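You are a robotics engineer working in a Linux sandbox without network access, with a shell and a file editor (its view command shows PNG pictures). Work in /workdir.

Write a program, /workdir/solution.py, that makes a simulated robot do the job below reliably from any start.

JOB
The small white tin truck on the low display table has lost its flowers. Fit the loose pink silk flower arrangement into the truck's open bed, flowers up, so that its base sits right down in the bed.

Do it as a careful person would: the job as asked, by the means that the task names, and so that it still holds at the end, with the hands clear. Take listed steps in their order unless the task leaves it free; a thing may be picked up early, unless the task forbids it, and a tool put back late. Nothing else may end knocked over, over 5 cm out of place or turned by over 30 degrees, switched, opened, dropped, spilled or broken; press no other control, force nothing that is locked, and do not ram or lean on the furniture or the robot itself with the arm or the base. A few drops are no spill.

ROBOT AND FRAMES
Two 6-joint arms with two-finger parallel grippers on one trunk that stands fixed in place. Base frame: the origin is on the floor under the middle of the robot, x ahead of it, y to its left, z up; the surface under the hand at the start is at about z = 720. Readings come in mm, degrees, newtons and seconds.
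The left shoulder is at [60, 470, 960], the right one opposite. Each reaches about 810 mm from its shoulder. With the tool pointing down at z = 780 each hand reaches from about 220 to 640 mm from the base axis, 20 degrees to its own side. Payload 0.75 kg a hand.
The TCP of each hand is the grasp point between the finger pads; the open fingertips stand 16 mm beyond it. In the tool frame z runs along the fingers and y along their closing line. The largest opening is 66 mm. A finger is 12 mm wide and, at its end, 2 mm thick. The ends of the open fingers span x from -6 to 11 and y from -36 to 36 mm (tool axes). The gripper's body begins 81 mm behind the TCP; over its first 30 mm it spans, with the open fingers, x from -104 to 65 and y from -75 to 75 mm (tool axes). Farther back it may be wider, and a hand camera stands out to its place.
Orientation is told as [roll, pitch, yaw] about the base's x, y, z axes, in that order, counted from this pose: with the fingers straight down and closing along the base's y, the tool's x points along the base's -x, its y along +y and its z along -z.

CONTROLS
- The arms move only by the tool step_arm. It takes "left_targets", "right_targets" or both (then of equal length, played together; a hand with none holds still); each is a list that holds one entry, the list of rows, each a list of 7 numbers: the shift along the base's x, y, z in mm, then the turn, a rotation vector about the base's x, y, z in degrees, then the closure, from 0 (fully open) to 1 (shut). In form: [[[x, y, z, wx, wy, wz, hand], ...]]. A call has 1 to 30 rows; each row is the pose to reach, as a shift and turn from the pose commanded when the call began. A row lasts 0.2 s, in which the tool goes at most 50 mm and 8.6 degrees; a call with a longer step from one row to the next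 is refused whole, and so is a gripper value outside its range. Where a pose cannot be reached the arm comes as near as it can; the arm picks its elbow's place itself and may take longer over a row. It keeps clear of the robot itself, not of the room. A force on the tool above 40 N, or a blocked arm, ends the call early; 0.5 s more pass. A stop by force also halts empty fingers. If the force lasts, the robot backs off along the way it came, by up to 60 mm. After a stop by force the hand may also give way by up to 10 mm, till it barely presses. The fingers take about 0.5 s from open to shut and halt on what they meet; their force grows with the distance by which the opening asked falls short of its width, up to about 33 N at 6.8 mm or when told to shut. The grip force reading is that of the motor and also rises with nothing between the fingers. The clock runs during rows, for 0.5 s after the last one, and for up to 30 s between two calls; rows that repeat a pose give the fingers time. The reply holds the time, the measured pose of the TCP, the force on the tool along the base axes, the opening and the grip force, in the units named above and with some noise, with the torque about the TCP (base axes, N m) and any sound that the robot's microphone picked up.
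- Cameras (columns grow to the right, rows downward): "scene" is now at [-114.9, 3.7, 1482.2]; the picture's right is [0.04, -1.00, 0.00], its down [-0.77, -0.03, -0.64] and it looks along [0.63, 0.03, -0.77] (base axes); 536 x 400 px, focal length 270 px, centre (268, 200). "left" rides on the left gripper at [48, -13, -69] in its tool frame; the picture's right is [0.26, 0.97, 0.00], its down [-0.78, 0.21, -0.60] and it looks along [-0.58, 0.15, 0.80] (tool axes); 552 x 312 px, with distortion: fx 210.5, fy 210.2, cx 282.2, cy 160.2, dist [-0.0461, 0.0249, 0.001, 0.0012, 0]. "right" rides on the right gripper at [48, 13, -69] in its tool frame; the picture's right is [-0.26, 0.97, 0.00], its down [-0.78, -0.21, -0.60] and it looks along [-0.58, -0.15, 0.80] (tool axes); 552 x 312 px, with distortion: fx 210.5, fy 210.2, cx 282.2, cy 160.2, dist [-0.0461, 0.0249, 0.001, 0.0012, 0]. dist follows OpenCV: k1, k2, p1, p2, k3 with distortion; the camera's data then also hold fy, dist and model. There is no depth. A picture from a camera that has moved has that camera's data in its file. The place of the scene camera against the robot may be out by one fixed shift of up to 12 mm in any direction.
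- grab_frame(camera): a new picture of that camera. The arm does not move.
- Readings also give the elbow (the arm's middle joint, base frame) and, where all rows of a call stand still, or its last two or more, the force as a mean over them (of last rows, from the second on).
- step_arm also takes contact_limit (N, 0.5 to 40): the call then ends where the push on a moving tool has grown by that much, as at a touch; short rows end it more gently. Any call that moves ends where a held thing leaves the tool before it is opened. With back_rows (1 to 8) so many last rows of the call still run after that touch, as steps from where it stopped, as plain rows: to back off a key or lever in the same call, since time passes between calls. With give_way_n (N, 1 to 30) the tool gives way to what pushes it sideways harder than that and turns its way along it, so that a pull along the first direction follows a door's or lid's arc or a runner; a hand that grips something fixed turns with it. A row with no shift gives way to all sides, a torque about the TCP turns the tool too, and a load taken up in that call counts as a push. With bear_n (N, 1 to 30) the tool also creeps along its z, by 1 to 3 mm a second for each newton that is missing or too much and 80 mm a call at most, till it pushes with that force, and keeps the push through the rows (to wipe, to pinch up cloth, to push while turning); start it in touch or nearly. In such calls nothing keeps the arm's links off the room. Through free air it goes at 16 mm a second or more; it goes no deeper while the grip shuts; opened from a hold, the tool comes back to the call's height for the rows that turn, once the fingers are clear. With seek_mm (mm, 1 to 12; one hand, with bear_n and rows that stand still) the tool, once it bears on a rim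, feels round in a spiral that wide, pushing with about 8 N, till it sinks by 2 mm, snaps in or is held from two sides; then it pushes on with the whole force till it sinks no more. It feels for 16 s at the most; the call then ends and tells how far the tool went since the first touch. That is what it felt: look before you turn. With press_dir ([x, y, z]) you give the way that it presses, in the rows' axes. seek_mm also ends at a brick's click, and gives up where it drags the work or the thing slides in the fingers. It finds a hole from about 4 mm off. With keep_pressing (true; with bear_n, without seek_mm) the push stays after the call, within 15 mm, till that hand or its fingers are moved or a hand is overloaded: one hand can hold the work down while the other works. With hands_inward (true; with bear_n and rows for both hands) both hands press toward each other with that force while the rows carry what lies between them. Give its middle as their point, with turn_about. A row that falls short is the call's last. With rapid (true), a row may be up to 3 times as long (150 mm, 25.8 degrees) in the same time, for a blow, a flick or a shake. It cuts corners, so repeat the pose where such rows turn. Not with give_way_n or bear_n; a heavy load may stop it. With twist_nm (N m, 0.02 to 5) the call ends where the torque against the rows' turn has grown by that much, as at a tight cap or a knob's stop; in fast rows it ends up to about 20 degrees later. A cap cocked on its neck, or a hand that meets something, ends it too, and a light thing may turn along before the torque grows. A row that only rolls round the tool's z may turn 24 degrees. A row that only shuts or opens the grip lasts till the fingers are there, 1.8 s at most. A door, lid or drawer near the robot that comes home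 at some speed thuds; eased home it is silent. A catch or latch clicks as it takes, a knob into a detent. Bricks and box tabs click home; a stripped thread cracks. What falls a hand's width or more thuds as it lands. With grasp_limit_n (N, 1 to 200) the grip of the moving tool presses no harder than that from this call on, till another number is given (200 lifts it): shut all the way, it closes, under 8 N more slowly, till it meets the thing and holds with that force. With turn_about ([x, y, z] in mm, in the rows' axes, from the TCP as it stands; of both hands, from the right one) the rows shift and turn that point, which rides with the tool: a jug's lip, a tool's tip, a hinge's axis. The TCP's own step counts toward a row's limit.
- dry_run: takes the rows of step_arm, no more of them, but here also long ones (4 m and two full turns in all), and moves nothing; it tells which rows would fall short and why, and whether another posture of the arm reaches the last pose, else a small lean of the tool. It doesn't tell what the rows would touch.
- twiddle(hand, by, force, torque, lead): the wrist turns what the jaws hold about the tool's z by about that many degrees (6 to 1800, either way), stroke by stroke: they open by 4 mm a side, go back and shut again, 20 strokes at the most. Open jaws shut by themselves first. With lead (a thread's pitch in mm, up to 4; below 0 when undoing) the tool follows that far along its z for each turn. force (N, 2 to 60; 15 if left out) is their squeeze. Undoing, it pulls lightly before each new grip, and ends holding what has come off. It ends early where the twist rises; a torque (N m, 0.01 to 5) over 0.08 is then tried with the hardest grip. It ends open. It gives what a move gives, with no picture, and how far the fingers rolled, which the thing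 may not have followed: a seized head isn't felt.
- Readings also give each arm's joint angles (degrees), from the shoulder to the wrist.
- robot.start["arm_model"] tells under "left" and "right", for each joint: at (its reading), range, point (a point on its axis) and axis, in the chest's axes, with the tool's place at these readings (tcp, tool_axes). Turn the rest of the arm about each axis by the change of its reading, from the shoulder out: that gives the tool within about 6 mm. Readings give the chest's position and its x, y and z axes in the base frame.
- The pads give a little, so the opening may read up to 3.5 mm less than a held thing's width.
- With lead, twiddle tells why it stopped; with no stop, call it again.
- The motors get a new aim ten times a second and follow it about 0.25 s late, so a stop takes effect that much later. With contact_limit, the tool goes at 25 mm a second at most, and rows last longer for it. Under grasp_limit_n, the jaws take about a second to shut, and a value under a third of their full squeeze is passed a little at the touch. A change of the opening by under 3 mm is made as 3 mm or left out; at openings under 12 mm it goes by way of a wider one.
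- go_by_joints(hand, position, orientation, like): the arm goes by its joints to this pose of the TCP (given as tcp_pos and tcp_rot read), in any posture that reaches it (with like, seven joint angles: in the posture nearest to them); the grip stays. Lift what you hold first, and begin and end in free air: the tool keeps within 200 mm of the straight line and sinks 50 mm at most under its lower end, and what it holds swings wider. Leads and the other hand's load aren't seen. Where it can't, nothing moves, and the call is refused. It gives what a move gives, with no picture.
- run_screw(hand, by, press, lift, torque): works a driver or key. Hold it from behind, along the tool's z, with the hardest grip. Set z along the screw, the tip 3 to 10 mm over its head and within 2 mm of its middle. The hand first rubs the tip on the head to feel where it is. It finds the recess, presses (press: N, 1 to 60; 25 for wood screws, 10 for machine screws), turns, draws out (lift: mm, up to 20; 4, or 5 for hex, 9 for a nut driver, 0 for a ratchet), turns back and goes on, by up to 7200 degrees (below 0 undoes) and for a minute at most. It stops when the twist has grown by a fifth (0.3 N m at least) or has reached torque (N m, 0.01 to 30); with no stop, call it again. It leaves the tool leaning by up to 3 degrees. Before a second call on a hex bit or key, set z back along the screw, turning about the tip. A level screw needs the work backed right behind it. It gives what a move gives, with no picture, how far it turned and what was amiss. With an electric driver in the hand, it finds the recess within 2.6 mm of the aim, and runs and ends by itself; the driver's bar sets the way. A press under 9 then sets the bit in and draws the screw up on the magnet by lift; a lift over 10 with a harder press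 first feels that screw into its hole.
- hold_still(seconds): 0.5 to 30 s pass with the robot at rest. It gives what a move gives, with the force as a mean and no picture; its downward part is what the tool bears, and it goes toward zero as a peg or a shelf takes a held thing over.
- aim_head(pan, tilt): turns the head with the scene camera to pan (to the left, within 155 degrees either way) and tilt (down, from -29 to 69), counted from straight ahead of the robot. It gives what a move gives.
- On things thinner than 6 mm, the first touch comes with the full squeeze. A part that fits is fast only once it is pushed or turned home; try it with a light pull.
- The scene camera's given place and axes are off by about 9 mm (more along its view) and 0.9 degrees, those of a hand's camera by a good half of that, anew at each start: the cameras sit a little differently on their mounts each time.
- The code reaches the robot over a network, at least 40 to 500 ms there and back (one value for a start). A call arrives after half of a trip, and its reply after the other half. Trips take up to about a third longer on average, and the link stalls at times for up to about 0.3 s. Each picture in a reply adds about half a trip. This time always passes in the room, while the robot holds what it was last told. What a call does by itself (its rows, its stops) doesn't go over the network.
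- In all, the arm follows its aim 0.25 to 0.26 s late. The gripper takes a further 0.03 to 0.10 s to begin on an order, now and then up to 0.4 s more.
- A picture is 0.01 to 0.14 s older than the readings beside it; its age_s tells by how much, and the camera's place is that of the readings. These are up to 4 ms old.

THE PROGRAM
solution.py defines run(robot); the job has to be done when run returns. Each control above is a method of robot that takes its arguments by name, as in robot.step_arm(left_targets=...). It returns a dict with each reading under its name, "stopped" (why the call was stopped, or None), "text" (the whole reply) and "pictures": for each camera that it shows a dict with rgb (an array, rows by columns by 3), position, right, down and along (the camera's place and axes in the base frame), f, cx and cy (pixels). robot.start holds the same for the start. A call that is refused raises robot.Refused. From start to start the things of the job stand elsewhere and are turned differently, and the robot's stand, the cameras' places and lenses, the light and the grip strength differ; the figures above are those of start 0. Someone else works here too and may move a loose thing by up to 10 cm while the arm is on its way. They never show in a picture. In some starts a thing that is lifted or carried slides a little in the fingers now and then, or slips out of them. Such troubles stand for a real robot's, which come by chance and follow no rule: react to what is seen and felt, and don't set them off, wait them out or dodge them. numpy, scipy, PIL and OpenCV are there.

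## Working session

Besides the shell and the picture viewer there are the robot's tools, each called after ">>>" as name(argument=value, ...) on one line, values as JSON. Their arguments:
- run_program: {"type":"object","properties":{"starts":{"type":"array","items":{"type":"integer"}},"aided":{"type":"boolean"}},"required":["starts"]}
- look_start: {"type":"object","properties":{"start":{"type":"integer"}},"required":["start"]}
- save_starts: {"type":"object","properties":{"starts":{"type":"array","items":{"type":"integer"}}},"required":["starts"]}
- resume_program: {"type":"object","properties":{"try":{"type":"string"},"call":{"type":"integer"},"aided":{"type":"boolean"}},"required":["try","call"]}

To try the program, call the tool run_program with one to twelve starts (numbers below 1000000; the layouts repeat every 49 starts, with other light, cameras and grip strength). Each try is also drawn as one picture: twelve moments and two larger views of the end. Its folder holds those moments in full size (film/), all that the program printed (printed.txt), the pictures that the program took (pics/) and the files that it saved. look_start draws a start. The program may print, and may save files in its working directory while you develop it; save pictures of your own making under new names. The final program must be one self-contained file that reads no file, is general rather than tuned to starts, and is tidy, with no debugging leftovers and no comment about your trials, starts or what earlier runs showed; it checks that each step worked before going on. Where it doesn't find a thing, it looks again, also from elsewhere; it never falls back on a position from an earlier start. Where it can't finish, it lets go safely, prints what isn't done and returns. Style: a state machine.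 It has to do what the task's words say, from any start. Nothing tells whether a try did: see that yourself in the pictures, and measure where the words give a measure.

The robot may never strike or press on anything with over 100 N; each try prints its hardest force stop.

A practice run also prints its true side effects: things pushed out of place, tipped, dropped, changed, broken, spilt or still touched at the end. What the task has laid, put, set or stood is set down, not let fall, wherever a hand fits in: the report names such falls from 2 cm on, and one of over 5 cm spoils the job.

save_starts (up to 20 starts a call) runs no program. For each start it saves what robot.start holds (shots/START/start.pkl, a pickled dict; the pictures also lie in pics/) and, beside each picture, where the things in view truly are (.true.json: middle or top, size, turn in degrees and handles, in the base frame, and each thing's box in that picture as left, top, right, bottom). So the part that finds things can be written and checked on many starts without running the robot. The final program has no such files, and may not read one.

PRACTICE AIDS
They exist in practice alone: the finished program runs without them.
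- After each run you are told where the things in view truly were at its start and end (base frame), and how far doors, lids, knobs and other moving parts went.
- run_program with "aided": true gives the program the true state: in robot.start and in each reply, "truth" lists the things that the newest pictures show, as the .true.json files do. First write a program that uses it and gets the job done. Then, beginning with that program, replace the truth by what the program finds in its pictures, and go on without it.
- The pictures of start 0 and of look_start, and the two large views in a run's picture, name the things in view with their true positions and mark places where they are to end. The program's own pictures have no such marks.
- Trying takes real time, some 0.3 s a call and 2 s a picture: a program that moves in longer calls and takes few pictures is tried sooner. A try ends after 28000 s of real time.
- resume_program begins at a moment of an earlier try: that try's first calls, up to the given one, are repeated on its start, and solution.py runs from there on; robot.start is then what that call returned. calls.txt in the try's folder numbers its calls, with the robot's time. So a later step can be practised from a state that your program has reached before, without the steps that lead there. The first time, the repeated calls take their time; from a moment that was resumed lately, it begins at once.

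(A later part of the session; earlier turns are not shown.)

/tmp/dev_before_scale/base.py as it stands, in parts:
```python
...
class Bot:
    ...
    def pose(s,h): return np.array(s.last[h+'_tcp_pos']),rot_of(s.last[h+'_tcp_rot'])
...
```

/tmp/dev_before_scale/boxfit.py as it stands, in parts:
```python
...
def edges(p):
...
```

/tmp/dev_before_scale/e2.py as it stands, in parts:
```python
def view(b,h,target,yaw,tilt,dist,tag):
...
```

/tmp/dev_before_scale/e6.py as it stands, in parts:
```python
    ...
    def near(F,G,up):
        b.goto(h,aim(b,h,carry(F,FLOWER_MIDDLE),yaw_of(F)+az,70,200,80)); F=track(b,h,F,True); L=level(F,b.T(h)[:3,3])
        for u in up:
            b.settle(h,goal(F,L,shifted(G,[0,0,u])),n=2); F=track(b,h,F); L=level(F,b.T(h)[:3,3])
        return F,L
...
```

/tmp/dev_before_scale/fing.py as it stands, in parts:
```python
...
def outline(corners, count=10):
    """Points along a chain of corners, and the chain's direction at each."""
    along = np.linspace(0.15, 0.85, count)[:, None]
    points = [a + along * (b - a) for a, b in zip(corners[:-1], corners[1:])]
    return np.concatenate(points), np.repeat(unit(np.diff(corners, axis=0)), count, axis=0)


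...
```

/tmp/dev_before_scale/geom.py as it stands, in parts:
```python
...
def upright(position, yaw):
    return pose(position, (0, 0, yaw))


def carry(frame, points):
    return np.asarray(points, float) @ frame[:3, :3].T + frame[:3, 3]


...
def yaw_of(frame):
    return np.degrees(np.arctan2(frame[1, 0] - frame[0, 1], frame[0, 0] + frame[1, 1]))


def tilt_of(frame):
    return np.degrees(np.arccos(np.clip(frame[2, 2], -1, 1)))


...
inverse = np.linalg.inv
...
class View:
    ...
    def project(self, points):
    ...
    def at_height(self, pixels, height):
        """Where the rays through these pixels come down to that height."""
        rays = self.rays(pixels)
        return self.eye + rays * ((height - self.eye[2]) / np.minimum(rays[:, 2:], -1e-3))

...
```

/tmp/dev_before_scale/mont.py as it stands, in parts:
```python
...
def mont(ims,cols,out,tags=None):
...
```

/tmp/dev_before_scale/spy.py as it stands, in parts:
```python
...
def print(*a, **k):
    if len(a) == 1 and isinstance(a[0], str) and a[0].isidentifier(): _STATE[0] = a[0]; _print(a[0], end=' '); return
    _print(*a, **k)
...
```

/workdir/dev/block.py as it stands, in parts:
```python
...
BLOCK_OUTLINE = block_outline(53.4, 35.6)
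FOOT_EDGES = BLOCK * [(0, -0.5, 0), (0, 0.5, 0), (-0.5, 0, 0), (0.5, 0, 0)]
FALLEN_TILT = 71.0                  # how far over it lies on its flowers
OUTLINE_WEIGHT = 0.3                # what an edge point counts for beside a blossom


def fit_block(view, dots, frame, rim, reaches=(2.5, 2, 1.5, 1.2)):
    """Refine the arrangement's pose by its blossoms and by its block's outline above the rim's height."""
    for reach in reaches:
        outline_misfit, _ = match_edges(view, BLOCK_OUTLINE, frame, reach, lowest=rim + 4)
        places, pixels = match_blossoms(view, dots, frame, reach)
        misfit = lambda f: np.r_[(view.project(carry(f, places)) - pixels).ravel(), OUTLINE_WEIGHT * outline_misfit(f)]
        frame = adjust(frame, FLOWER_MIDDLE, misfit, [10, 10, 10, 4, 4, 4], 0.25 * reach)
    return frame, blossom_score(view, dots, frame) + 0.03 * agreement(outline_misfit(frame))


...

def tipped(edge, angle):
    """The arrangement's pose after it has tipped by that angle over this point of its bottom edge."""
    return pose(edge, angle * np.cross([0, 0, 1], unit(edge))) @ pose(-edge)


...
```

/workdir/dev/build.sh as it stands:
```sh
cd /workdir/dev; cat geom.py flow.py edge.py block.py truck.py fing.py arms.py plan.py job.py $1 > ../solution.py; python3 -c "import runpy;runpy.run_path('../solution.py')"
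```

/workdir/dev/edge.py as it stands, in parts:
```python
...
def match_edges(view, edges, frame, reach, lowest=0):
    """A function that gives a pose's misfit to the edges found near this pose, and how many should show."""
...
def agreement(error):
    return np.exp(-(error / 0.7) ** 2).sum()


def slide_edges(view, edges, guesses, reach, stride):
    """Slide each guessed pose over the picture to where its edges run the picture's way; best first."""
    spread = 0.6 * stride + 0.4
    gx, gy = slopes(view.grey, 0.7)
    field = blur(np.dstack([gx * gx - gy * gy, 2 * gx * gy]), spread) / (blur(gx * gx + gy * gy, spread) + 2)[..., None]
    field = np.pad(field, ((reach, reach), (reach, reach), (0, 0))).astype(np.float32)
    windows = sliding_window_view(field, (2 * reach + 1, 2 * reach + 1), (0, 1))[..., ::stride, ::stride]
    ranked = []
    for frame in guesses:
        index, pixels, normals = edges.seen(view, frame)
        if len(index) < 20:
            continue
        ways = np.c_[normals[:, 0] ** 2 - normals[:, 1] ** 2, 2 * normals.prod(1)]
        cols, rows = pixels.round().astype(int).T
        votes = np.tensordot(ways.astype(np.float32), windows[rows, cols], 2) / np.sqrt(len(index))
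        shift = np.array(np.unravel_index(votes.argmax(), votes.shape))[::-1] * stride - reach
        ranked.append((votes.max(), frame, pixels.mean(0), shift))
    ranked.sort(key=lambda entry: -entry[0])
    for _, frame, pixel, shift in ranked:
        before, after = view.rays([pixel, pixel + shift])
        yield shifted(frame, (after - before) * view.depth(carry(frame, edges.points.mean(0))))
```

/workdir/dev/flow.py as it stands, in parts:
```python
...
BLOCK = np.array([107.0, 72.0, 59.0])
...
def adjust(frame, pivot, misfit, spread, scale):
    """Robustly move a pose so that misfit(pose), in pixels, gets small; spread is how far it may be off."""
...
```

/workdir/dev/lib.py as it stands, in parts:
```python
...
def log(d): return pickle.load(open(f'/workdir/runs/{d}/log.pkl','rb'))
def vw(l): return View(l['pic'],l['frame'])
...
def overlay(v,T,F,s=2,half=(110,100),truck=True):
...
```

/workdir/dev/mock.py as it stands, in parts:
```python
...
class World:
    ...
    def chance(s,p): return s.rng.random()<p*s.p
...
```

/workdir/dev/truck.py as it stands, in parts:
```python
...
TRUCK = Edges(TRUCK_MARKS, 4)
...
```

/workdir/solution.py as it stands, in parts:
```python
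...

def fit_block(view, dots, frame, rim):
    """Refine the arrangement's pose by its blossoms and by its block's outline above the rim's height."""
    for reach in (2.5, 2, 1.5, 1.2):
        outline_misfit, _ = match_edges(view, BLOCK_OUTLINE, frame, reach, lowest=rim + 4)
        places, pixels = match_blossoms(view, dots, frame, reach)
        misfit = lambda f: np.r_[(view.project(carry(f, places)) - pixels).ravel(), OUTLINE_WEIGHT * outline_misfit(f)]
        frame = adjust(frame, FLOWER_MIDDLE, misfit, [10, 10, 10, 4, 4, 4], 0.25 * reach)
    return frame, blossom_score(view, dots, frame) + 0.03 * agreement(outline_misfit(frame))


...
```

```bash
cd /workdir/dev; cat spy.py; cat tfall2.py; cat tfall.py; cat lib.py; cat summ.py; cat x_topple.py
```

```text
import pickle as _pickle, time as _time, functools as _ft
_run = run
_LOG = []; _STATE = ['']; _JOB = []; _OUT = []
_TRACE = None
_MOVES = []
def _say(*a): print(*a, end=' ', file=_TRACE, flush=True)
def _f(x, n=1): return '[' + ' '.join(('%.' + str(n) + 'f') % v for v in x) + ']'
def _six(F): return step_between(np.eye(4), F)
def _tr(truth):
    out = {}
    for t in truth or []:
        if 'flower arr' in t['name']: out['F'] = t
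        if t['name'].endswith('truck bed'): out['B'] = t
        if t['name'] == 'small tin truck': out['T'] = t
    return out
class _Robot:
    def __init__(s, r): s.r = r; s.start = r.start; s.Refused = r.Refused; s.last = r.start
    def __getattr__(s, name):
        def call(**kw):
            s.last = getattr(s.r, name)(**kw)
            if s.last.get('stopped'): _say('[STOP: %s]' % s.last['stopped'][:90])
            return s.last
        return call
_look = Body.look
def _spy_look(self, camera):
    v = _look(self, camera); r = self.robot.last; t = _tr(r.get('truth')); j = _JOB[-1]
    snap = dict(hand=j.hand, truck=j.truck, truck_for=dict(j.truck_for), flowers=j.flowers, grip=j.grip, spot=j.spot,
                tools={h: j.body.tool(h) for h in HANDS}, bias=dict(j.body.bias), mount=dict(j.body.mount))
    _LOG.append(dict(tag=_STATE[0], cam=camera, pic=r['pictures'][camera], frame=v.frame, truth=t, job=snap, time=self.reading.get('time_s'),
                     read={k: x for k, x in self.reading.items() if k not in ('pictures', 'text', 'arm_model', 'truth')}))
    _say('#%d%s' % (len(_LOG) - 1, camera[0]))
    return v
Body.look = _spy_look
def _truth():
    t = _LOG[-1]['truth']
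    if 'F' not in t: return ''
    f = t['F']
    if 'B' not in t: return 'true %s y%d t%d' % (_f(f['centre'], 0), f['yaw'], f['tilt'])
    B = t['B']
    return 'true %s y%d t%d B%s' % (_f(carry(inverse(upright([*B['top'][:2], 720], B['yaw'])), f['centre']) - [3, 0, 73], 0), f['yaw'] - B['yaw'], f['tilt'], _f([*B['top'], B['yaw']], 0))
_init = Job.__init__
def _spy_init(self, robot): _init(self, robot); _JOB.append(self)
Job.__init__ = _spy_init
def _wrap_state(name):
    fn = getattr(Job, name)
    @_ft.wraps(fn)
    def w(self):
        _STATE[0] = name; _say('\n%s@%.0f' % (name, self.body.reading.get('time_s', 0)))
        nxt = fn(self)
        if name == 'choose': p = self.plan; _say(p.hand, p.into_bed, round(yaw_of(p.grip @ DOWN)), round(tilt_of(p.grip @ DOWN)))
        if name in ('look', 'approach'): _say(_truth())
        if name in ('lift', 'carry_over'): _say('gap', self.body.gap(self.hand))
        return nxt
    setattr(Job, name, w)
for _n in [n for n in vars(Job) if not n.startswith('_')][[n for n in vars(Job) if not n.startswith('_')].index('survey'):]: _wrap_state(_n)
def _wrap_score(name, tag):
    fn = globals()[name]
    def w(*a, **k):
        r = fn(*a, **k); _say('%s%.0f' % (tag, r[1]) if tag == 'T' else '%s%.1f' % (tag, r[1])); return r
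    globals()[name] = w
for _n, _t in (('track_truck', 'T'), ('locate_hanging', 'H'), ('locate_flowers', 'F')): _wrap_score(_n, _t)
_wb = Job.watch_bed
def _spy_wb(self, *expected):
    try: _wb(self, *expected)
    except Lost:
        _say('UNSEEN', _truth(), 'g%.1f' % self.body.gap(PLACER)); raise
    t = _LOG[-1]['truth']; _LOG[-1]['seen'] = self.seen
    _say(_f(_six(self.seen)), 'RL' + _f(side_heights(self.seen), 0))
    if 'F' in t and 'B' in t:
        B = t['B']; c = carry(inverse(upright([*B['top'][:2], 720], B['yaw'])), t['F']['centre'])
        _say('true', _f(c - self.seen[:3, :3] @ [2.9, -.2, 73], 0), 'B' + _f([*B['top'][:2], B['yaw']], 0))
    _say('g%.1f' % self.body.gap(PLACER), '\n   ')
_ng = Job.nudge
def _spy_ng(self, *stops):
    _say('>%.0f,%.0f,%.1f' % stops[-1][:3]); _ng(self, *stops)
Job.nudge = _spy_ng
Job.watch_bed = _spy_wb
_sf = Body.set_fingers
def _spy_sf(self, hand, closure):
    if closure == AJAR: _say('g%.1f>' % self.gap(hand))
    _sf(self, hand, closure)
    if closure == SHUT: _say('gap %.1f' % self.gap(hand))
Body.set_fingers = _spy_sf
_mv = Body.move
def _spy_mv(self, paths, **k):
    before = {h: (self.tool_read(h), self.lead[h].copy(), self.reading[h + '_ft_force']) for h in paths}
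    ok = _mv(self, paths, **k)
    for h in paths:
        _MOVES.append(dict(state=_STATE[0], hand=h, start=before[h][0], lead0=before[h][1], goals=[turned(g, self.bias[h].T) for g in paths[h]], end=self.tool_read(h), lead1=self.lead[h].copy(), ok=ok,
                           f0=before[h][2], f1=self.reading[h + '_ft_force'], gap=self.gap(h), k=k, time=self.reading['time_s']))
        if _STATE[0] in _FINE and h == PLACER: _say('e' + _f(step_between(paths[h][-1], self.tool(h))[:3], 0), 'fz%.0f' % self.reading[h + '_ft_force'][2])
    return ok
_FINE = ('align', 'enter', 'tip_in', 'lean', 'wedge', 'lower', 'press')
Body.move = _spy_mv
def run(robot):
    global _TRACE
    _TRACE = open('trace.txt', 'w')
    np.set_printoptions(suppress=True, linewidth=200)
    try: _run(_Robot(robot))
    finally: _pickle.dump(_LOG, open('log.pkl', 'wb')); _pickle.dump(_MOVES, open('moves.pkl', 'wb')); print(' '.join('%s%d' % (k, v) for k, v in _JOB[-1].visits.items() if v > (2 if k in ('look', 'choose', 'approach', 'grasp', 'inspect') else 0 if k in ('recover', 'finish') else 1)) if _JOB else '')
from lib import *
for a in sys.argv[1:]:
    d,idx=a.split(':'); L=log(d)
    for i in eval('['+idx+']'):
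        l=L[i]; view=v=vw(l); near=l['job']['spot']; table=720
        dots = dots_near(view, near)
        guesses = []
        for edge, yaw in itertools.product(FOOT_EDGES, range(0, 360, 6)):
            frame = upright(np.zeros(3), yaw) @ tipped(edge, FALLEN_TILT)
            guesses.append(shifted(frame, [*(near - carry(frame, FLOWER_MIDDLE))[:2], table]))
        print(d,i,l['truth']['F']['centre'],l['truth']['F']['yaw'])
        res=[]
        for k,g in enumerate(itertools.islice(slide_edges(view, BLOCK_OUTLINE, guesses, 60, 2), 40)):
            F=g
            for reach in (5,4,3,2,1.5):
                m,n=match_edges(v,BLOCK_OUTLINE,F,reach); F=adjust(F,[0,0,20],m,[10,10,10,3,3,3],.3*reach)
            res.append((agreement(m(F))-.35*n,k,n,blossom_score(v,dots,F),carry(F,[2.9,-.2,73]),np.degrees(np.arctan2(F[1,0],F[0,0])),tilt_of(F),F[2,:2]))
        for r in sorted(res,key=lambda r:-r[0])[:5]: print('   %.0f k%d n%d b%.1f %s yaw %.0f tilt %.0f %s'%r)
from lib import *
from mont import mont
ims=[];tags=[]
for a in sys.argv[1:]:
    d,idx=a.split(':'); L=log(d)
    for i in eval('['+idx+']'):
        l=L[i]
        if l['cam']=='scene' or l['tag']!='look': continue
        v=vw(l); t0=time.time(); F,s=locate_fallen(v,l['job']['spot'],720)
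        m,n=match_edges(v,BLOCK_OUTLINE,F,1.5); t=l['truth'].get('F')
        print(d,i,'%.1f'%s,'outline %.0f/%d'%(agreement(m(F)),n),len(facing_blossoms(v,F)),carry(F,[2.9,-.2,73]),'yaw %.0f tilt %.0f'%(np.degrees(np.arctan2(F[1,0],F[0,0])),tilt_of(F)),t and (t['centre'],t['yaw'],t['tilt']),'%.1fs'%(time.time()-t0))
        im=overlay(v,F@pose([-15,0,-35]),F,2,(125,105),False); ims.append(im); tags.append(f'{d[4:]} {i} {s:.1f}')
mont(ims[:12],3,'/tmp/a.png',tags[:12])
from reach import *
for f in ('flow','edge','fing','truck','arms','plan','block','job'): exec(open(f'/workdir/dev/{f}.py').read())
import time
def start(s): return pickle.load(open(f'/workdir/shots/{s}/start.pkl','rb'))
def readT(r,h): return pose(r[h+'_tcp_pos'],Rot.from_euler('xyz',r[h+'_tcp_rot'],degrees=True).as_matrix())@DOWN
def draw(v,E,F,s=2,half=(130,85),mid=(70,0,65),flip=True):
    i,px,nm=E.seen(v,F); fo,ok=snap(v,E.kinds[i],px,nm,1.5)
    c=v.project(carry(F,mid)); o=np.round(c-half).astype(int)
    im=cv2.warpAffine(v.rgb,np.array([[s,0,-o[0]*s],[0,s,-o[1]*s]],float),(2*half[0]*s,2*half[1]*s),flags=cv2.INTER_CUBIC).clip(0,255).astype(np.uint8)
    for p,f,k in zip(px,fo,ok):
        cv2.circle(im,tuple(((p-o)*s*16).astype(int).tolist()),16,(0,160,0) if k and size(f-p)<.6 else (255,0,0),-1,16,4)
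    return im[::-1,::-1].copy() if flip else im
def log(d): return pickle.load(open(f'/workdir/runs/{d}/log.pkl','rb'))
def vw(l): return View(l['pic'],l['frame'])
def six(F): return step_between(np.eye(4),F)
def trel(l):
    t=l['truth']
    if 'F' not in t or 'B' not in t: return None
    return np.r_[carry(inverse(upright([*t['B']['top'][:2],720],t['B']['yaw'])),t['F']['centre'])-[2.9,-.2,73],t['F']['yaw']-t['B']['yaw'],t['F']['tilt']]
def frel(R): return np.r_[carry(R,[2.9,-.2,73])-[2.9,-.2,73],yaw_of(R),tilt_of(R)]
def overlay(v,T,F,s=2,half=(110,100),truck=True):
    c=v.project(carry(T,[15,0,105])); o=np.round(c-half).astype(int)
    im=cv2.warpAffine(v.rgb,np.array([[s,0,-o[0]*s],[0,s,-o[1]*s]],float),(2*half[0]*s,2*half[1]*s),flags=cv2.INTER_CUBIC).clip(0,255).astype(np.uint8)
    pt=lambda p:tuple(((p-o)*s*16).astype(int).tolist())
    for E,G in ((TRUCK,T),(BLOCK_OUTLINE,F))[0 if truck else 1:]:
        if G is None: continue
        i,px,nm=E.seen(v,G); fo,ok=snap(v,E.kinds[i],px,nm,1.5)
        for p,f,k in zip(px,fo,ok): cv2.circle(im,pt(p),16,(0,200,0) if k and size(f-p)<.6 else (255,0,0),-1,16,4)
    if F is not None:
        for d in dots_near(v,carry(F,FLOWER_MIDDLE)): cv2.circle(im,pt(d),70,(0,255,255),1,16,4)
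        for p in v.project(carry(F,facing_blossoms(v,F))): cv2.circle(im,pt(p),18,(0,0,255),-1,16,4)
    return im[::-1,::-1].copy()
np.set_printoptions(precision=1)
"""One line per start: the states and what the wedge tries did."""
import sys,re,glob,pickle
for d in sorted(glob.glob('/workdir/runs/%s_*'%sys.argv[1]),key=lambda d:int(d.split('start')[1])):
    t=open(d+'/trace.txt').read(); out=[]
    ab=dict(survey='S',sight_truck='T',look='l',choose='',approach='a',grasp='g',stage='st',lift='^',carry_over='',align='A',enter='E',tip_in='t',lean='n',wedge='W',lower='LOW',inspect='I',press='P',recover='REC',finish='OK')
    for m in re.finditer(r'\n([a-z_]+)@(\d+)(.*?)(?=\n[a-z_]+@|\Z)',t,re.S):
        n,body=m.group(1),m.group(3); x=ab.get(n,n)
        six=re.findall(r'\[(\S+) (\S+) (\S+) (\S+) (\S+) (\S+)\] RL',body); looks=len(re.findall(r'#\d+[lrs]',body))
        if n=='grasp': x+=''.join(re.findall(r'gap (\S+)',body))
        if n in('look','approach','survey','align','lean') and looks>1: x+='%d'%looks
        if n in('wedge','lower','inspect','press') and six: x+='%d(%.0f/%.0f/%.0f)'%(len(six),float(six[-1][2]),float(six[-1][3]),float(six[-1][4]))
        if 'STOP' in body: x+='!' if 'left the tool' in body else '!F'
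        if 'UNSEEN' in body: x+='?'
        if x: out.append(x)
    B=re.findall(r'B\[(\d+) (-?\d+) (?:751 )?(-?\d+)\]',t)
    print(d.split('start')[1],' '.join(out),'B',B[0] and tuple(int(b)-int(a) for a,b in zip(B[0],B[-1])) if B else '')

def _topple(self):
    body, hand, F = self.body, self.hand, self.flowers
    if self.visits['choose'] > 1: return None
    inv = inverse(self.truck_for[hand]) @ F
    ways = [np.array(w, float) for w in ((0,1,0),(0,-1,0),(1,0,0),(-1,0,0))]
    def room(w): return clearances(F @ pose(w*110), self.truck_for[hand]).min() - 2*max(0, -260 - (inv @ pose(w*110))[1,3])
    kind = int(body.robot.start['time_s']*0 + abs(round(body.robot.start['left_tcp_pos'][0]*10))) % 3
    w = max(ways[:2] if kind else ways[2:], key=room)
    half = np.abs(w) @ BLOCK / 2; P = w*half; axis = np.cross([0,0,1], w)
    C = np.array([-3,0,0])*abs(w[1]) - w*(55 if w[1] else 62) + [0,0,88]
    pts = [carry(F, C - w*45 + [0,0,70]), carry(F, C - w*45)] + [carry(F @ pose(P, axis*a) @ pose(-P), C) for a in range(0, 61, 10)]
    pts.append(pts[-1] + [0,0,50])
    for lean in (0,10,20,30):
        tools = [pointing(p, bearing(hand, p), lean) @ pose([-3,0,-16]) for p in pts]
        if body.reaches(hand, *tools): break
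    _say('topple', w)
    body.closure[hand] = SHUT
    body.move({hand: tools[:2]}); body.move({hand: tools[2:]}, speed=50)
    body.robot.hold_still(seconds=1)
    self.park(hand); v = body.look('scene'); self.spot = search_flowers(v, TABLE); _say(self.spot, _truth())
    if self.spot is not None:
        for view in self.close_views(hand, self.spot, (0, 12, 24, 36), (200, 240)): pass
        for view in self.close_views(hand, self.spot, (30,20), (240, 280)): pass
    _say(_truth())
Job.choose = _topple
```

```bash
cd /workdir/dev; sed -i 's/adjust(F,\[0,0,20\]/adjust(F,np.array([0,0,20.])/' tfall2.py; python3 tfall2.py 044_start124:11,12,13 037_start4:14,15,16 2>&1 | tail -40; ls ../runs | tail -30
```

```text
044_start124 11 [261.0, -68.0, 784.0] -35.0
   26 k4 n56 b0.0 [278.4 -74.8 774.6] yaw -36 tilt 73 [0.1 0.9]
   26 k2 n56 b0.5 [273.8 -71.4 774.2] yaw 144 tilt 73 [-0.1 -0.9]
   26 k0 n56 b0.0 [272.5 -72.6 774.9] yaw 145 tilt 75 [-0.1 -1. ]
   26 k3 n56 b0.0 [277.  -76.2 775.4] yaw -35 tilt 75 [0.1 1. ]
   25 k7 n56 b0.6 [273.7 -70.7 775.2] yaw 144 tilt 72 [-0.1 -0.9]
044_start124 12 [262.0, -68.0, 784.0] -35.0
   36 k4 n56 b0.0 [268.7 -79.6 788.5] yaw -36 tilt 73 [0.1 0.9]
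   25 k1 n56 b0.0 [268.8 -61.6 770.8] yaw 146 tilt 69 [-0.1 -0.9]
   25 k3 n56 b0.0 [274.  -64.4 770.7] yaw -34 tilt 68 [0.1 0.9]
   25 k0 n56 b0.0 [274.  -75.9 780.4] yaw -36 tilt 73 [0.1 0.9]
   25 k9 n56 b0.0 [283.  -70.8 762.5] yaw -35 tilt 77 [0.1 1. ]
044_start124 13 [262.0, -68.0, 784.0] -35.0
   28 k5 n44 b0.0 [276.2 -79.4 775.7] yaw -33 tilt 79 [0.1 1. ]
   28 k3 n44 b0.0 [278.3 -78.2 774. ] yaw -34 tilt 77 [0.1 1. ]
   28 k2 n44 b0.0 [264.5 -77.8 783.7] yaw 147 tilt 79 [-0.1 -1. ]
   25 k0 n56 b0.0 [265.7 -76.6 782.8] yaw 146 tilt 77 [-0.1 -1. ]
   25 k14 n56 b0.0 [276.2 -73.3 771.6] yaw 145 tilt 75 [-0.1 -1. ]
037_start4 14 [264.0, -67.0, 784.0] -39.0
   36 k1 n56 b0.4 [264.4 -64.  787.4] yaw -39 tilt 73 [0.1 0.9]
   36 k2 n56 b0.0 [260.  -60.3 787.3] yaw 141 tilt 73 [-0.1 -0.9]
   36 k4 n56 b0.0 [260.  -60.4 787. ] yaw 141 tilt 73 [-0.1 -1. ]
   36 k5 n56 b0.4 [264.4 -64.  787.4] yaw -39 tilt 73 [0.1 0.9]
   36 k7 n56 b0.0 [260.  -60.3 787.3] yaw 141 tilt 72 [-0.1 -0.9]
037_start4 15 [264.0, -67.0, 784.0] -39.0
   36 k5 n56 b0.0 [260.6 -60.7 787.2] yaw 141 tilt 72 [-0.1 -0.9]
   36 k2 n56 b0.0 [260.6 -60.7 787.2] yaw 141 tilt 72 [-0.1 -0.9]
   36 k1 n56 b1.5 [265.1 -64.4 787.4] yaw -39 tilt 72 [0.1 0.9]
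   36 k7 n56 b0.0 [260.6 -60.8 787.1] yaw 141 tilt 72 [-0.1 -0.9]
   36 k6 n56 b1.4 [265.1 -64.5 787.4] yaw -39 tilt 72 [0.1 0.9]
037_start4 16 [264.0, -67.0, 784.0] -39.0
   24 k4 n56 b0.0 [282.2 -52.4 756.9] yaw 141 tilt 73 [-0.1 -1. ]
   24 k9 n56 b0.0 [291.9 -53.6 751.3] yaw -39 tilt 71 [0.1 0.9]
   24 k33 n56 b0.0 [279.9 -56.5 767.9] yaw -40 tilt 69 [0.1 0.9]
   24 k1 n56 b0.0 [282.3 -57.5 762.8] yaw -39 tilt 73 [0.1 1. ]
   24 k0 n56 b0.0 [278.6 -59.5 766.5] yaw -38 tilt 75 [0.1 1. ]
042_start20
042_start21
042_start44
042_start56
042_start6
042_start7
043_start100
043_start101
043_start102
043_start103
043_start106
043_start107
043_start109
043_start110
043_start112
043_start113
043_start114
043_start98
044_start116
044_start120
044_start121
044_start122
044_start123
044_start124
044_start126
044_start127
044_start128
044_start129
044_start130
044_start131
```

```bash
cd /workdir/dev; cat mont.py; python3 - <<'E'
from lib import *
for d in ('044_start124','037_start4'):
    L=log(d)
    print(d,[(i,l['tag'],l['cam'][0]) for i,l in enumerate(L)][:30])
E
grep -l "t7[0-9]" ../runs/*/trace.txt
```

```text
import sys,pickle,numpy as np,cv2
def mont(ims,cols,out,tags=None):
    h=max(i.shape[0] for i in ims);w=max(i.shape[1] for i in ims)
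    rows=(len(ims)+cols-1)//cols
    W=np.zeros((rows*h,cols*w,3),np.uint8)
    for k,i in enumerate(ims):
        i=np.ascontiguousarray(i)
        if i.ndim==2: i=np.dstack([i]*3)
        if tags: cv2.putText(i,str(tags[k]),(4,16),0,0.55,(0,255,255),2)
        W[k//cols*h:k//cols*h+i.shape[0],k%cols*w:k%cols*w+i.shape[1]]=i
    cv2.imwrite(out,W[:,:,::-1])
if __name__=='__main__':
    L=pickle.load(open(sys.argv[1]+'/log.pkl','rb'))
    idx=[i for i,l in enumerate(L) if l['cam']!='scene']
    if len(sys.argv)>2: idx=eval(sys.argv[2])
    mont([L[i]['pic']['rgb'][::-1,::-1].copy() for i in idx],int(sys.argv[3]) if len(sys.argv)>3 else 4,'/tmp/a.png',[f"{i} {L[i]['tag']}" for i in idx])
044_start124 [(0, 'survey', 's'), (1, 'sight_truck', 'l'), (2, 'sight_truck', 'r'), (3, 'look', 'r'), (4, 'approach', 'r'), (5, 'look', 'r'), (6, 'look', 'l'), (7, 'approach', 'l'), (8, 'survey', 's'), (9, 'sight_truck', 'l'), (10, 'sight_truck', 'r'), (11, 'look', 'r'), (12, 'look', 'r'), (13, 'look', 'r'), (14, 'survey', 's'), (15, 'sight_truck', 'l'), (16, 'sight_truck', 'r'), (17, 'look', 'r'), (18, 'look', 'r'), (19, 'look', 'r'), (20, 'survey', 's'), (21, 'sight_truck', 'l'), (22, 'sight_truck', 'r'), (23, 'look', 'r'), (24, 'look', 'r'), (25, 'look', 'r'), (26, 'survey', 's'), (27, 'sight_truck', 'l'), (28, 'sight_truck', 'r'), (29, 'look', 'r')]
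037_start4 [(0, 'survey', 's'), (1, 'sight_truck', 'l'), (2, 'sight_truck', 'r'), (3, 'look', 'r'), (4, 'approach', 'r'), (5, 'look', 'r'), (6, 'approach', 'r'), (7, 'look', 'r'), (8, 'look', 'l'), (9, 'approach', 'l'), (10, 'look', 'l'), (11, 'look', 'l'), (12, 'look', 'l'), (13, 'survey', 's'), (14, 'look', 'r'), (15, 'look', 'r'), (16, 'look', 'r'), (17, 'survey', 's'), (18, 'look', 'r'), (19, 'look', 'r'), (20, 'look', 'r'), (21, 'survey', 's'), (22, 'look', 'r'), (23, 'look', 'r'), (24, 'look', 'r'), (25, 'survey', 's'), (26, 'look', 'r'), (27, 'look', 'r'), (28, 'look', 'r'), (29, 'survey', 's')]
../runs/037_start4/trace.txt
../runs/044_start124/trace.txt
```

```bash
cd /workdir/dev; python3 - <<'E'
from lib import *
from mont import mont
ims=[]
for d,idx in (('044_start124',(11,12,13)),('037_start4',(14,15,16))):
    L=log(d)
    for i in idx: ims.append(L[i]['pic']['rgb'][::-1,::-1].copy())
mont(ims,3,'/tmp/a.png')
E
```

```text
(no output)
```

View /tmp/a.png

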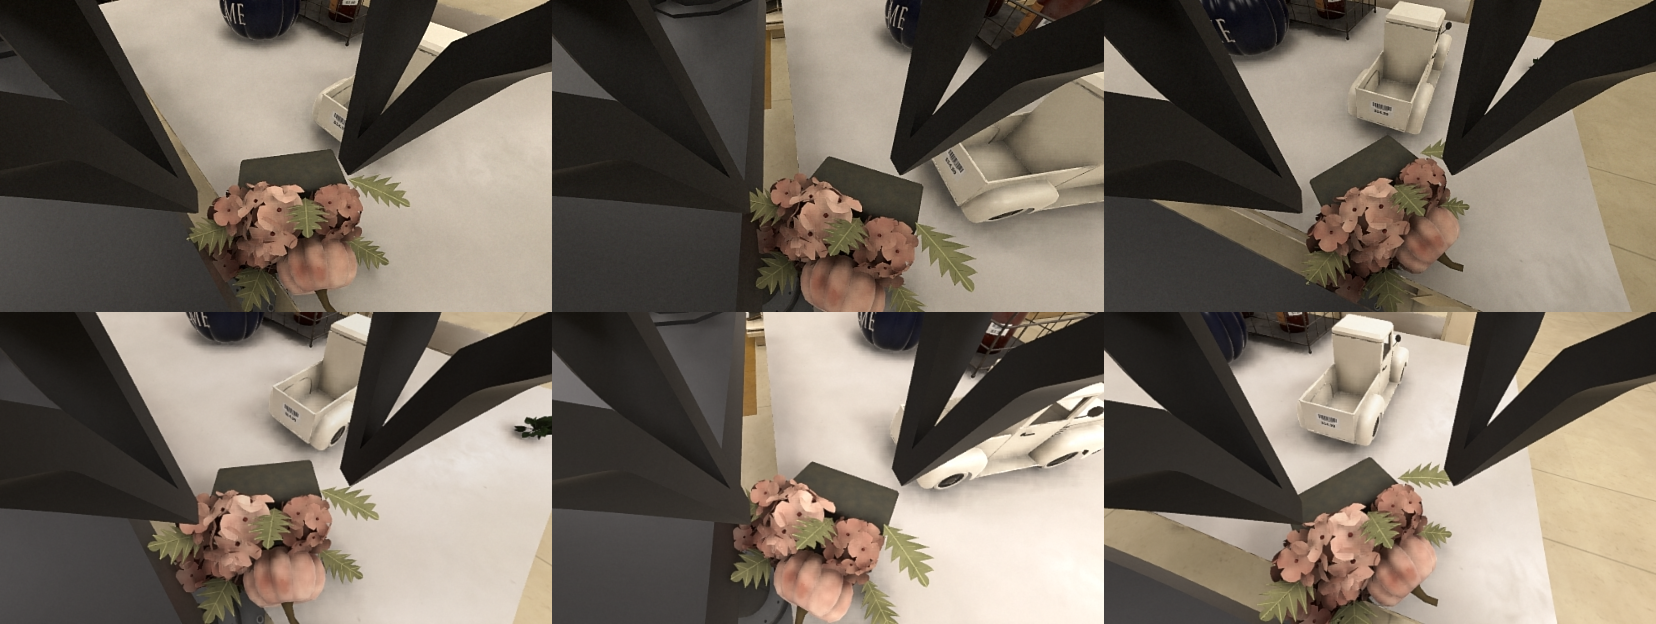

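```bash
cd /workdir/dev; cp block.py block_old.py; cp truck.py truck_old.py; cp job.py job_044.py; cp edge.py edge_old.py; cp plan.py plan_old.py
python3 - <<'E'
import re
b=open('block.py').read()
b=b[:b.index('def tipped(edge')]
b=b.replace('''FOOT_EDGES = BLOCK * [(0, -0.5, 0), (0, 0.5, 0), (-0.5, 0, 0), (0.5, 0, 0)]
FALLEN_TILT = 71.0                  # how far over it lies on its flowers
''','''FALLEN_TILT = 73.0                  # how far over it is when it lies on its side
''')
b=b.replace('def fit_block(view, dots, frame, rim, reaches=(2.5, 2, 1.5, 1.2)):','def fit_block(view, dots, frame, rim):').replace('for reach in reaches:','for reach in (2.5, 2, 1.5, 1.2):')
b+='''def tipped(angle):
    """The block's pose over the middle of its long bottom edge, tipped by that angle toward x."""
    return pose(turn=(0, angle, 0)) @ upright([-BLOCK[1] / 2, 0, 0], 90)


def locate_fallen(view, near, table):
    """The edge on which the arrangement lies if it has fallen over near that place (x toward its flowers); a score."""
    lying = tipped(FALLEN_TILT)
    guesses = (upright([*near[:2], table], yaw) @ pose([-80, 0, 0]) @ lying for yaw in range(0, 360, 6))
    slid = itertools.islice(slide_edges(view, BLOCK_OUTLINE, guesses, 60, 2), 12)
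    fits = (fit_edges(view, BLOCK_OUTLINE, frame, (5, 4, 3, 2, 1.5)) for frame in slid)
    frame, score = max(fits, key=lambda fit: fit[1], default=(lying, 0.0))
    ridge = BLOCK * [(-0.5, 0.5, 0), (0.5, 0.5, 0)]
    offset = carry(lying, ridge.mean(0))
    ends = view.at_height(view.project(carry(frame, ridge)), table + offset[2])
    x, y, _ = ends[1] - ends[0]
    return upright(ends.mean(0), np.degrees(np.arctan2(-x, y))) @ pose(-offset), score
'''
open('block.py','w').write(b)
e=open('edge.py').read()
e=e.replace('''def slide_edges(''','''def fit_edges(view, edges, frame, reaches):
    """Refine a thing's pose; also gives how many more of its edge points agree than would by chance."""
    for reach in reaches:
        misfit, count = match_edges(view, edges, frame, reach)
        frame = adjust(frame, edges.points.mean(0), misfit, [10, 10, 10, 3, 3, 3], 0.3 * reach)
    return frame, agreement(misfit(frame)) - 0.35 * count


def slide_edges(''')
open('edge.py','w').write(e)
E
cat > tfall3.py <<'E'
from lib import *
print(TRUCK.points.mean(0),BLOCK_OUTLINE.points.mean(0))
for d in ('044_start124','037_start4'):
    L=log(d)
    for i,l in enumerate(L[:30]):
        if l['tag']!='look': continue
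        j=l['job']; v=vw(l); t0=time.time(); E,s=locate_fallen(v,j['spot'],j['truck_for'][j['hand']][2,3]); t=l['truth']['F']
        print(d,i,'%.0f'%s,E[:3,3],'%.0f'%yaw_of(E),carry(E@tipped(73),[2.9,-.2,73]),t['centre'],t['yaw'],t['tilt'],j['spot'],'%.1fs'%(time.time()-t0))
E
python3 tfall3.py
```

```text
[52.5  0.  67.2] [-0.   0.  10.6]
044_start124 3 18 [ 417.1 -344.7  716.1] 90 [ 414.6 -285.3  771.7] [433.0, -260.0, 793.0] 163.0 0 [ 444. -258.  810.] 0.4s
044_start124 5 6 [466.2 -26.2 716.1] -127 [432.6 -75.2 771.7] [327.0, -142.0, 793.0] -42.0 0 [ 318.4 -139.3  828.6] 0.4s
044_start124 6 5 [ 181.5 -144.6  727.4] 15 [ 238.1 -126.5  783. ] [327.0, -142.0, 793.0] -42.0 0 [ 306.2 -139.8  832.7] 0.4s
044_start124 11 26 [313.  -25.3 717.6] -121 [285.2 -77.8 773.1] [261.0, -68.0, 784.0] -35.0 73 [246. -60. 810.] 0.5s
044_start124 12 24 [302.5 -18.8 717.6] -120 [274.9 -71.4 773.1] [262.0, -68.0, 784.0] -35.0 73 [246. -60. 810.] 0.4s
044_start124 13 28 [312.3 -26.2 717.6] -121 [283.9 -78.4 773.1] [262.0, -68.0, 784.0] -35.0 73 [246. -60. 810.] 0.4s
044_start124 17 27 [306.2 -21.  718.8] -121 [278.6 -73.6 774.4] [262.0, -68.0, 784.0] -35.0 73 [246. -60. 810.] 0.4s
044_start124 18 25 [314.1 -25.5 718.8] -121 [286.3 -78.  774.4] [262.0, -68.0, 784.0] -35.0 73 [246. -60. 810.] 0.4s
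044_start124 19 28 [310.2 -25.  718.8] -121 [281.8 -77.2 774.4] [262.0, -68.0, 784.0] -35.0 73 [246. -60. 810.] 0.4s
044_start124 23 26 [312.  -24.5 717.4] -120 [284.6 -77.2 773. ] [262.0, -68.0, 784.0] -35.0 73 [246. -60. 810.] 0.4s
044_start124 24 26 [301.2 -17.9 717.4] -121 [273.5 -70.5 773. ] [262.0, -68.0, 784.0] -35.0 73 [246. -60. 810.] 0.4s
044_start124 25 28 [311.1 -26.2 717.4] -121 [282.8 -78.4 773. ] [262.0, -68.0, 784.0] -35.0 73 [246. -60. 810.] 0.4s
044_start124 29 27 [304.6 -20.1 717.6] -120 [277.2 -72.8 773.2] [262.0, -68.0, 783.0] -35.0 73 [246. -60. 810.] 0.4s
037_start4 3 23 [ 450.1 -291.   720.1] 91 [ 446.  -231.7  775.7] [412.0, -213.0, 793.0] -19.0 0 [ 438. -204.  810.] 0.4s
037_start4 5 5 [449.   50.2 720.1] -135 [409.4   6.  775.7] [340.0, -146.0, 793.0] -18.0 0 [ 327.6 -129.6  824.5] 0.4s
037_start4 7 5 [437.5  46.5 720.1] -128 [403.3  -2.  775.7] [312.0, -76.0, 793.0] -19.0 0 [ 326.4 -140.   819.9] 0.4s
037_start4 8 12 [306.  -55.1 724.9] 144 [256.5 -22.2 780.5] [312.0, -76.0, 793.0] -19.0 0 [292.5 -77.8 825.4] 0.4s
037_start4 10 7 [475.4  32.6 724.9] 172 [416.2  38.3 780.5] [264.0, -67.0, 784.0] -39.0 72 [401.8  16.6 819.8] 0.4s
037_start4 11 23 [587.5  58.7 724.9] 178 [528.1  58.2 780.5] [264.0, -67.0, 784.0] -39.0 72 [401.8  16.6 819.8] 0.4s
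037_start4 12 14 [329.4   0.4 724.9] 47 [368.   45.5 780.5] [264.0, -67.0, 784.0] -39.0 72 [401.8  16.6 819.8] 0.4s
037_start4 14 36 [305.6 -10.7 720.1] -124 [274.5 -61.3 775.7] [264.0, -67.0, 784.0] -39.0 72 [264. -60. 810.] 0.4s
037_start4 15 36 [304.4 -10.9 720.1] -125 [272.9 -61.3 775.7] [264.0, -67.0, 784.0] -39.0 72 [264. -60. 810.] 0.4s
037_start4 16 24 [312.7 -16.9 720.1] -125 [281.  -67.2 775.7] [264.0, -67.0, 784.0] -39.0 72 [264. -60. 810.] 0.4s
037_start4 18 36 [305.1 -10.8 720.1] -124 [274.1 -61.5 775.7] [264.0, -67.0, 784.0] -39.0 72 [264. -66. 810.] 0.4s
037_start4 19 36 [304.2 -10.6 720.1] -125 [272.9 -61.1 775.7] [264.0, -67.0, 784.0] -39.0 72 [264. -66. 810.] 0.4s
037_start4 20 23 [307.4 -13.6 720.1] -125 [275.7 -63.8 775.7] [264.0, -67.0, 784.0] -39.0 72 [264. -66. 810.] 0.4s
037_start4 22 36 [305.5 -10.8 720.1] -124 [274.5 -61.5 775.7] [264.0, -67.0, 784.0] -39.0 72 [264. -66. 810.] 0.4s
037_start4 23 36 [304.6 -10.8 720.1] -125 [273.3 -61.3 775.7] [264.0, -67.0, 784.0] -39.0 72 [264. -66. 810.] 0.4s
037_start4 24 23 [310.6 -15.  720.1] -125 [279.  -65.3 775.7] [264.0, -67.0, 784.0] -39.0 72 [264. -66. 810.] 0.4s
037_start4 26 36 [305.1 -11.5 720.1] -124 [274.  -62.1 775.7] [264.0, -67.0, 784.0] -39.0 72 [264. -66. 810.] 0.4s
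037_start4 27 36 [304.7 -10.4 720.1] -124 [273.5 -61.  775.7] [264.0, -67.0, 784.0] -39.0 72 [264. -66. 810.] 0.4s
037_start4 28 23 [306.9 -12.5 720.1] -125 [275.3 -62.8 775.7] [264.0, -67.0, 784.0] -39.0 72 [264. -66. 810.] 0.4s
```

```bash
cd /workdir/dev; cat > tfall4.py <<'E'
from lib import *
from mont import mont
ims=[];tags=[]
for a in sys.argv[1:]:
    d,idx=a.split(':'); L=log(d)
    for i in eval('['+idx+']'):
        l=L[i]; j=l['job']; view=v=vw(l); near=j['spot']; table=j['truck_for'][j['hand']][2,3]
        lying = tipped(FALLEN_TILT)
        guesses = (upright([*near[:2], table], yaw) @ pose([-80, 0, 0]) @ lying for yaw in range(0, 360, 6))
        slid = itertools.islice(slide_edges(view, BLOCK_OUTLINE, guesses, 60, 2), 12)
        fits = (fit_edges(view, BLOCK_OUTLINE, frame, (5, 4, 3, 2, 1.5)) for frame in slid)
        F,s=max(fits,key=lambda f:f[1])
        print(d,i,s,(F@inverse(lying))[:3,3],tilt_of(F))
        ims.append(overlay(v,F@pose([-15,0,-65]),F,3,(90,75),False)); tags.append(f'{d[4:]} {i} {s:.1f}')
mont(ims[:12],3,'/tmp/a.png',tags[:12])
E
python3 tfall4.py 044_start124:11,12,13 037_start4:14,16,11
```

```text
044_start124 11 25.981479239785894 [316.4 -28.9 719.1] 73.15605178972199
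044_start124 12 24.158537818065607 [307.4 -17.8 707.3] 69.38506059011678
044_start124 13 28.410695285516347 [311.7 -26.  725.6] 77.9323962093602
037_start4 14 35.752063138524775 [303.3 -19.7 731.3] 72.60558654051643
037_start4 16 24.157833851503295 [331.3 -10.  694. ] 72.69936211217595
037_start4 11 22.920015891509518 [514.   50.8 779.3] 65.13847046120996
```

View /tmp/a.png

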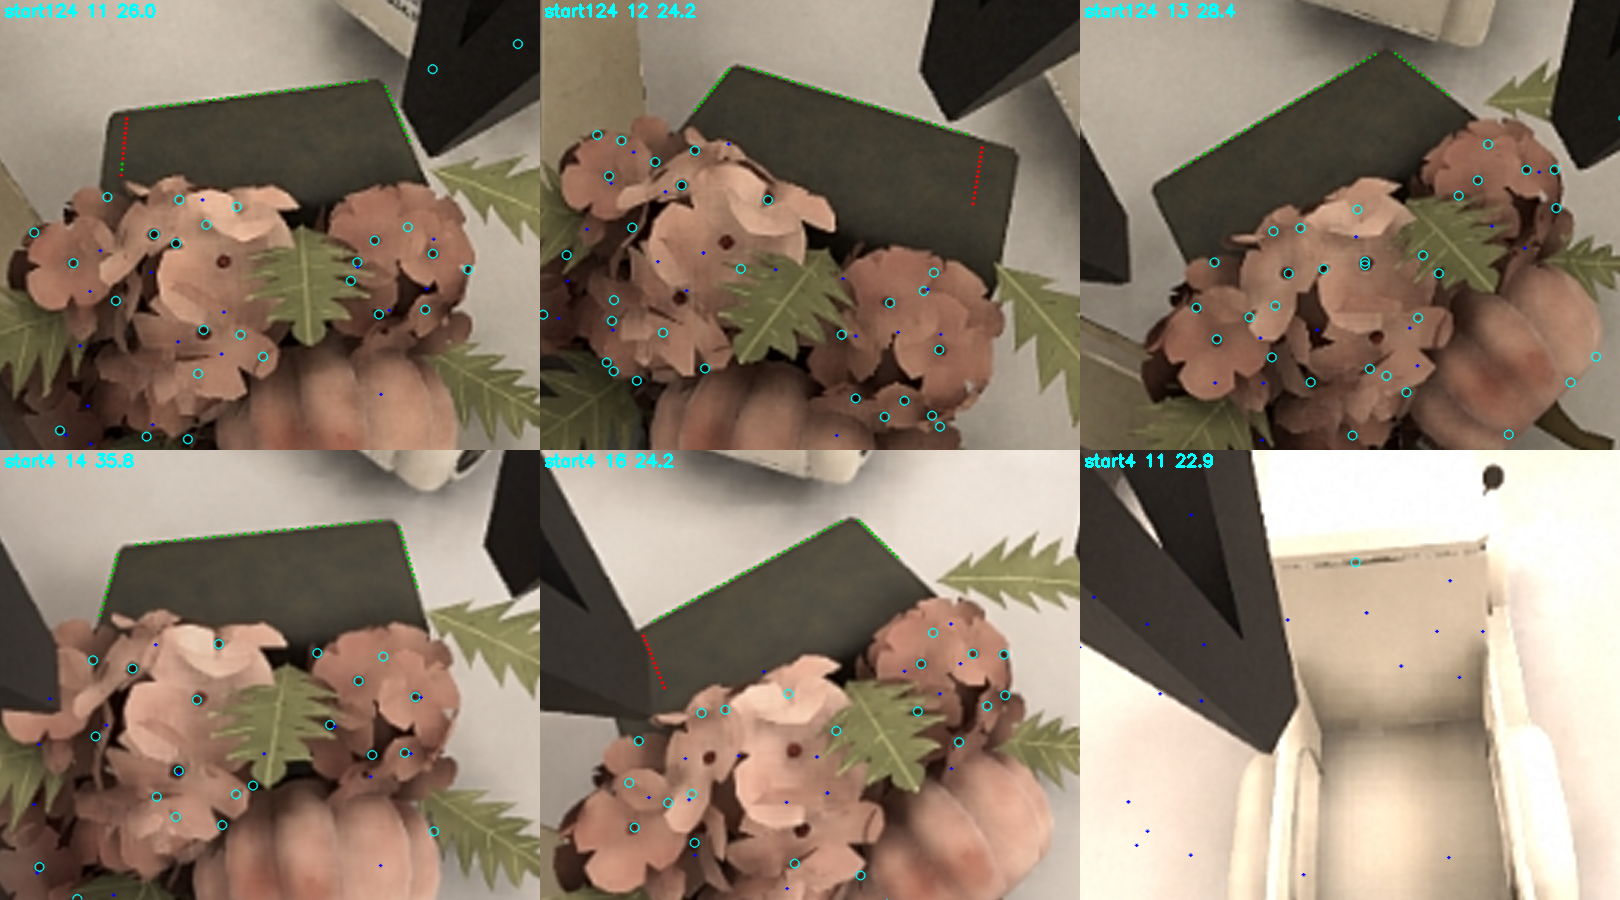

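```bash
cd /workdir/dev; python3 - <<'E'
b=open('block.py').read()
b=b[:b.index('def locate_fallen(')]
b+='''def locate_fallen(view, near, table):
    """The block's pose if it lies on its side with the flowers near that place, and the agreement of its outline."""
    guesses = (upright([*near[:2], table], yaw) @ pose([-80, 0, rise]) @ tipped(FALLEN_TILT)
               for yaw in range(0, 360, 6) for rise in (0, 10, 20, 30))
    slid = itertools.islice(slide_edges(view, BLOCK_OUTLINE, guesses, 60, 2), 20)
    fits = (fit_edges(view, BLOCK_OUTLINE, frame, (5, 4, 3, 2, 1.5)) for frame in slid)
    return max(fits, key=lambda fit: fit[1], default=(None, 0.0))
'''
open('block.py','w').write(b)
E
cat > tfall3.py <<'E'
from lib import *
for d in ('044_start124','037_start4'):
    L=log(d)
    for i,l in enumerate(L[:21]):
        if l['tag']!='look': continue
        j=l['job']; v=vw(l); t0=time.time(); F,s=locate_fallen(v,j['spot'],j['truck_for'][j['hand']][2,3]); t=l['truth']['F']; E=F@inverse(tipped(73))
        print(d,i,'%.0f'%s,E[:3,3],'%.0f %.0f'%(yaw_of(E),tilt_of(F)),carry(F,[2.9,-.2,73]),t['centre'],t['yaw'],t['tilt'],j['spot'],'%.1fs'%(time.time()-t0))
E
python3 tfall3.py; grep -i -A3 "flower" ../runs/044_start124/*.txt | head -20; ls ../runs/044_start124
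```

```text
044_start124 3 18 [ 426.8 -357.2  693.3] 92 76 [ 414.8 -295.7  745.2] [433.0, -260.0, 793.0] 163.0 0 [ 444. -258.  810.] 1.0s
044_start124 5 10 [378.8 -65.4 764.7] -179 73 [320.  -68.2 820.8] [327.0, -142.0, 793.0] -42.0 0 [ 318.4 -139.3  828.6] 1.0s
044_start124 6 -0 [ 373.1 -203.4  697.2] 117 76 [ 340.4 -149.9  749. ] [327.0, -142.0, 793.0] -42.0 0 [ 306.2 -139.8  832.7] 0.9s
044_start124 11 36 [305.4 -33.9 733.4] -126 73 [267.6 -79.7 788.9] [261.0, -68.0, 784.0] -35.0 73 [246. -60. 810.] 1.0s
044_start124 12 36 [307.1 -33.7 733.4] -126 74 [268.7 -79.7 788.4] [262.0, -68.0, 784.0] -35.0 73 [246. -60. 810.] 1.0s
044_start124 13 36 [304.3 -33.  733.8] -126 74 [266.3 -79.3 788.9] [262.0, -68.0, 784.0] -35.0 73 [246. -60. 810.] 1.0s
044_start124 17 33 [308.1 -31.3 733.7] -126 76 [268.  -79.1 785.9] [262.0, -68.0, 784.0] -35.0 73 [246. -60. 810.] 1.0s
044_start124 18 36 [306.6 -32.7 733.4] -126 73 [268.7 -78.5 788.9] [262.0, -68.0, 784.0] -35.0 73 [246. -60. 810.] 1.0s
044_start124 19 36 [303.6 -31.7 734.2] -126 74 [265.9 -78.4 789.1] [262.0, -68.0, 784.0] -35.0 73 [246. -60. 810.] 1.0s
037_start4 3 23 [ 449.  -291.   726.9] 92 76 [ 442.3 -229.3  779.5] [412.0, -213.0, 793.0] -19.0 0 [ 438. -204.  810.] 1.0s
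037_start4 5 5 [412.4   0.3 767.3] -141 72 [365.6 -34.  824.4] [340.0, -146.0, 793.0] -18.0 0 [ 327.6 -129.6  824.5] 1.0s
037_start4 7 19 [ 383.2 -237.   768.6] 93 77 [ 372.8 -174.2  819.2] [312.0, -76.0, 793.0] -19.0 0 [ 326.4 -140.   819.9] 0.9s
037_start4 8 13 [179.6 -78.9 724.1] 1 85 [248.9 -66.7 764.9] [312.0, -76.0, 793.0] -19.0 0 [292.5 -77.8 825.4] 1.0s
037_start4 10 9 [417.2  59.8 762.9] -91 78 [416.2  -4.4 812.8] [264.0, -67.0, 784.0] -39.0 72 [401.8  16.6 819.8] 1.0s
037_start4 11 23 [514.   50.8 779.3] 174 65 [463.1  55.9 842.6] [264.0, -67.0, 784.0] -39.0 72 [401.8  16.6 819.8] 1.0s
037_start4 12 18 [552.2  41.2 745.4] 180 74 [492.2  36.7 800.1] [264.0, -67.0, 784.0] -39.0 72 [401.8  16.6 819.8] 1.0s
037_start4 14 36 [303.3 -19.7 731.3] -129 73 [264.4 -64.  787.4] [264.0, -67.0, 784.0] -39.0 72 [264. -60. 810.] 1.0s
037_start4 15 36 [303.7 -20.5 730.8] -129 72 [265.1 -64.5 787.4] [264.0, -67.0, 784.0] -39.0 72 [264. -60. 810.] 1.0s
037_start4 16 25 [301.5 -16.1 733.4] -127 76 [263.  -64.9 785.8] [264.0, -67.0, 784.0] -39.0 72 [264. -60. 810.] 1.0s
037_start4 18 36 [302.5 -20.  731. ] -129 72 [263.9 -64.3 787.3] [264.0, -67.0, 784.0] -39.0 72 [264. -66. 810.] 1.0s
037_start4 19 36 [303.8 -20.  730.9] -129 73 [265.  -64.6 786.8] [264.0, -67.0, 784.0] -39.0 72 [264. -66. 810.] 1.0s
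037_start4 20 26 [302.  -16.6 733.1] -128 76 [263.  -64.9 785.8] [264.0, -67.0, 784.0] -39.0 72 [264. -66. 810.] 1.1s
../runs/044_start124/printed.txt:Not done: the flowers don't sit in the truck's bed, because the step 'look' keeps failing
../runs/044_start124/printed.txt-survey13 sight_truck13 look15 choose3 recover1
calls.txt
film
film.png
log.pkl
moves.pkl
pics
printed.txt
solution.py
trace.txt
```

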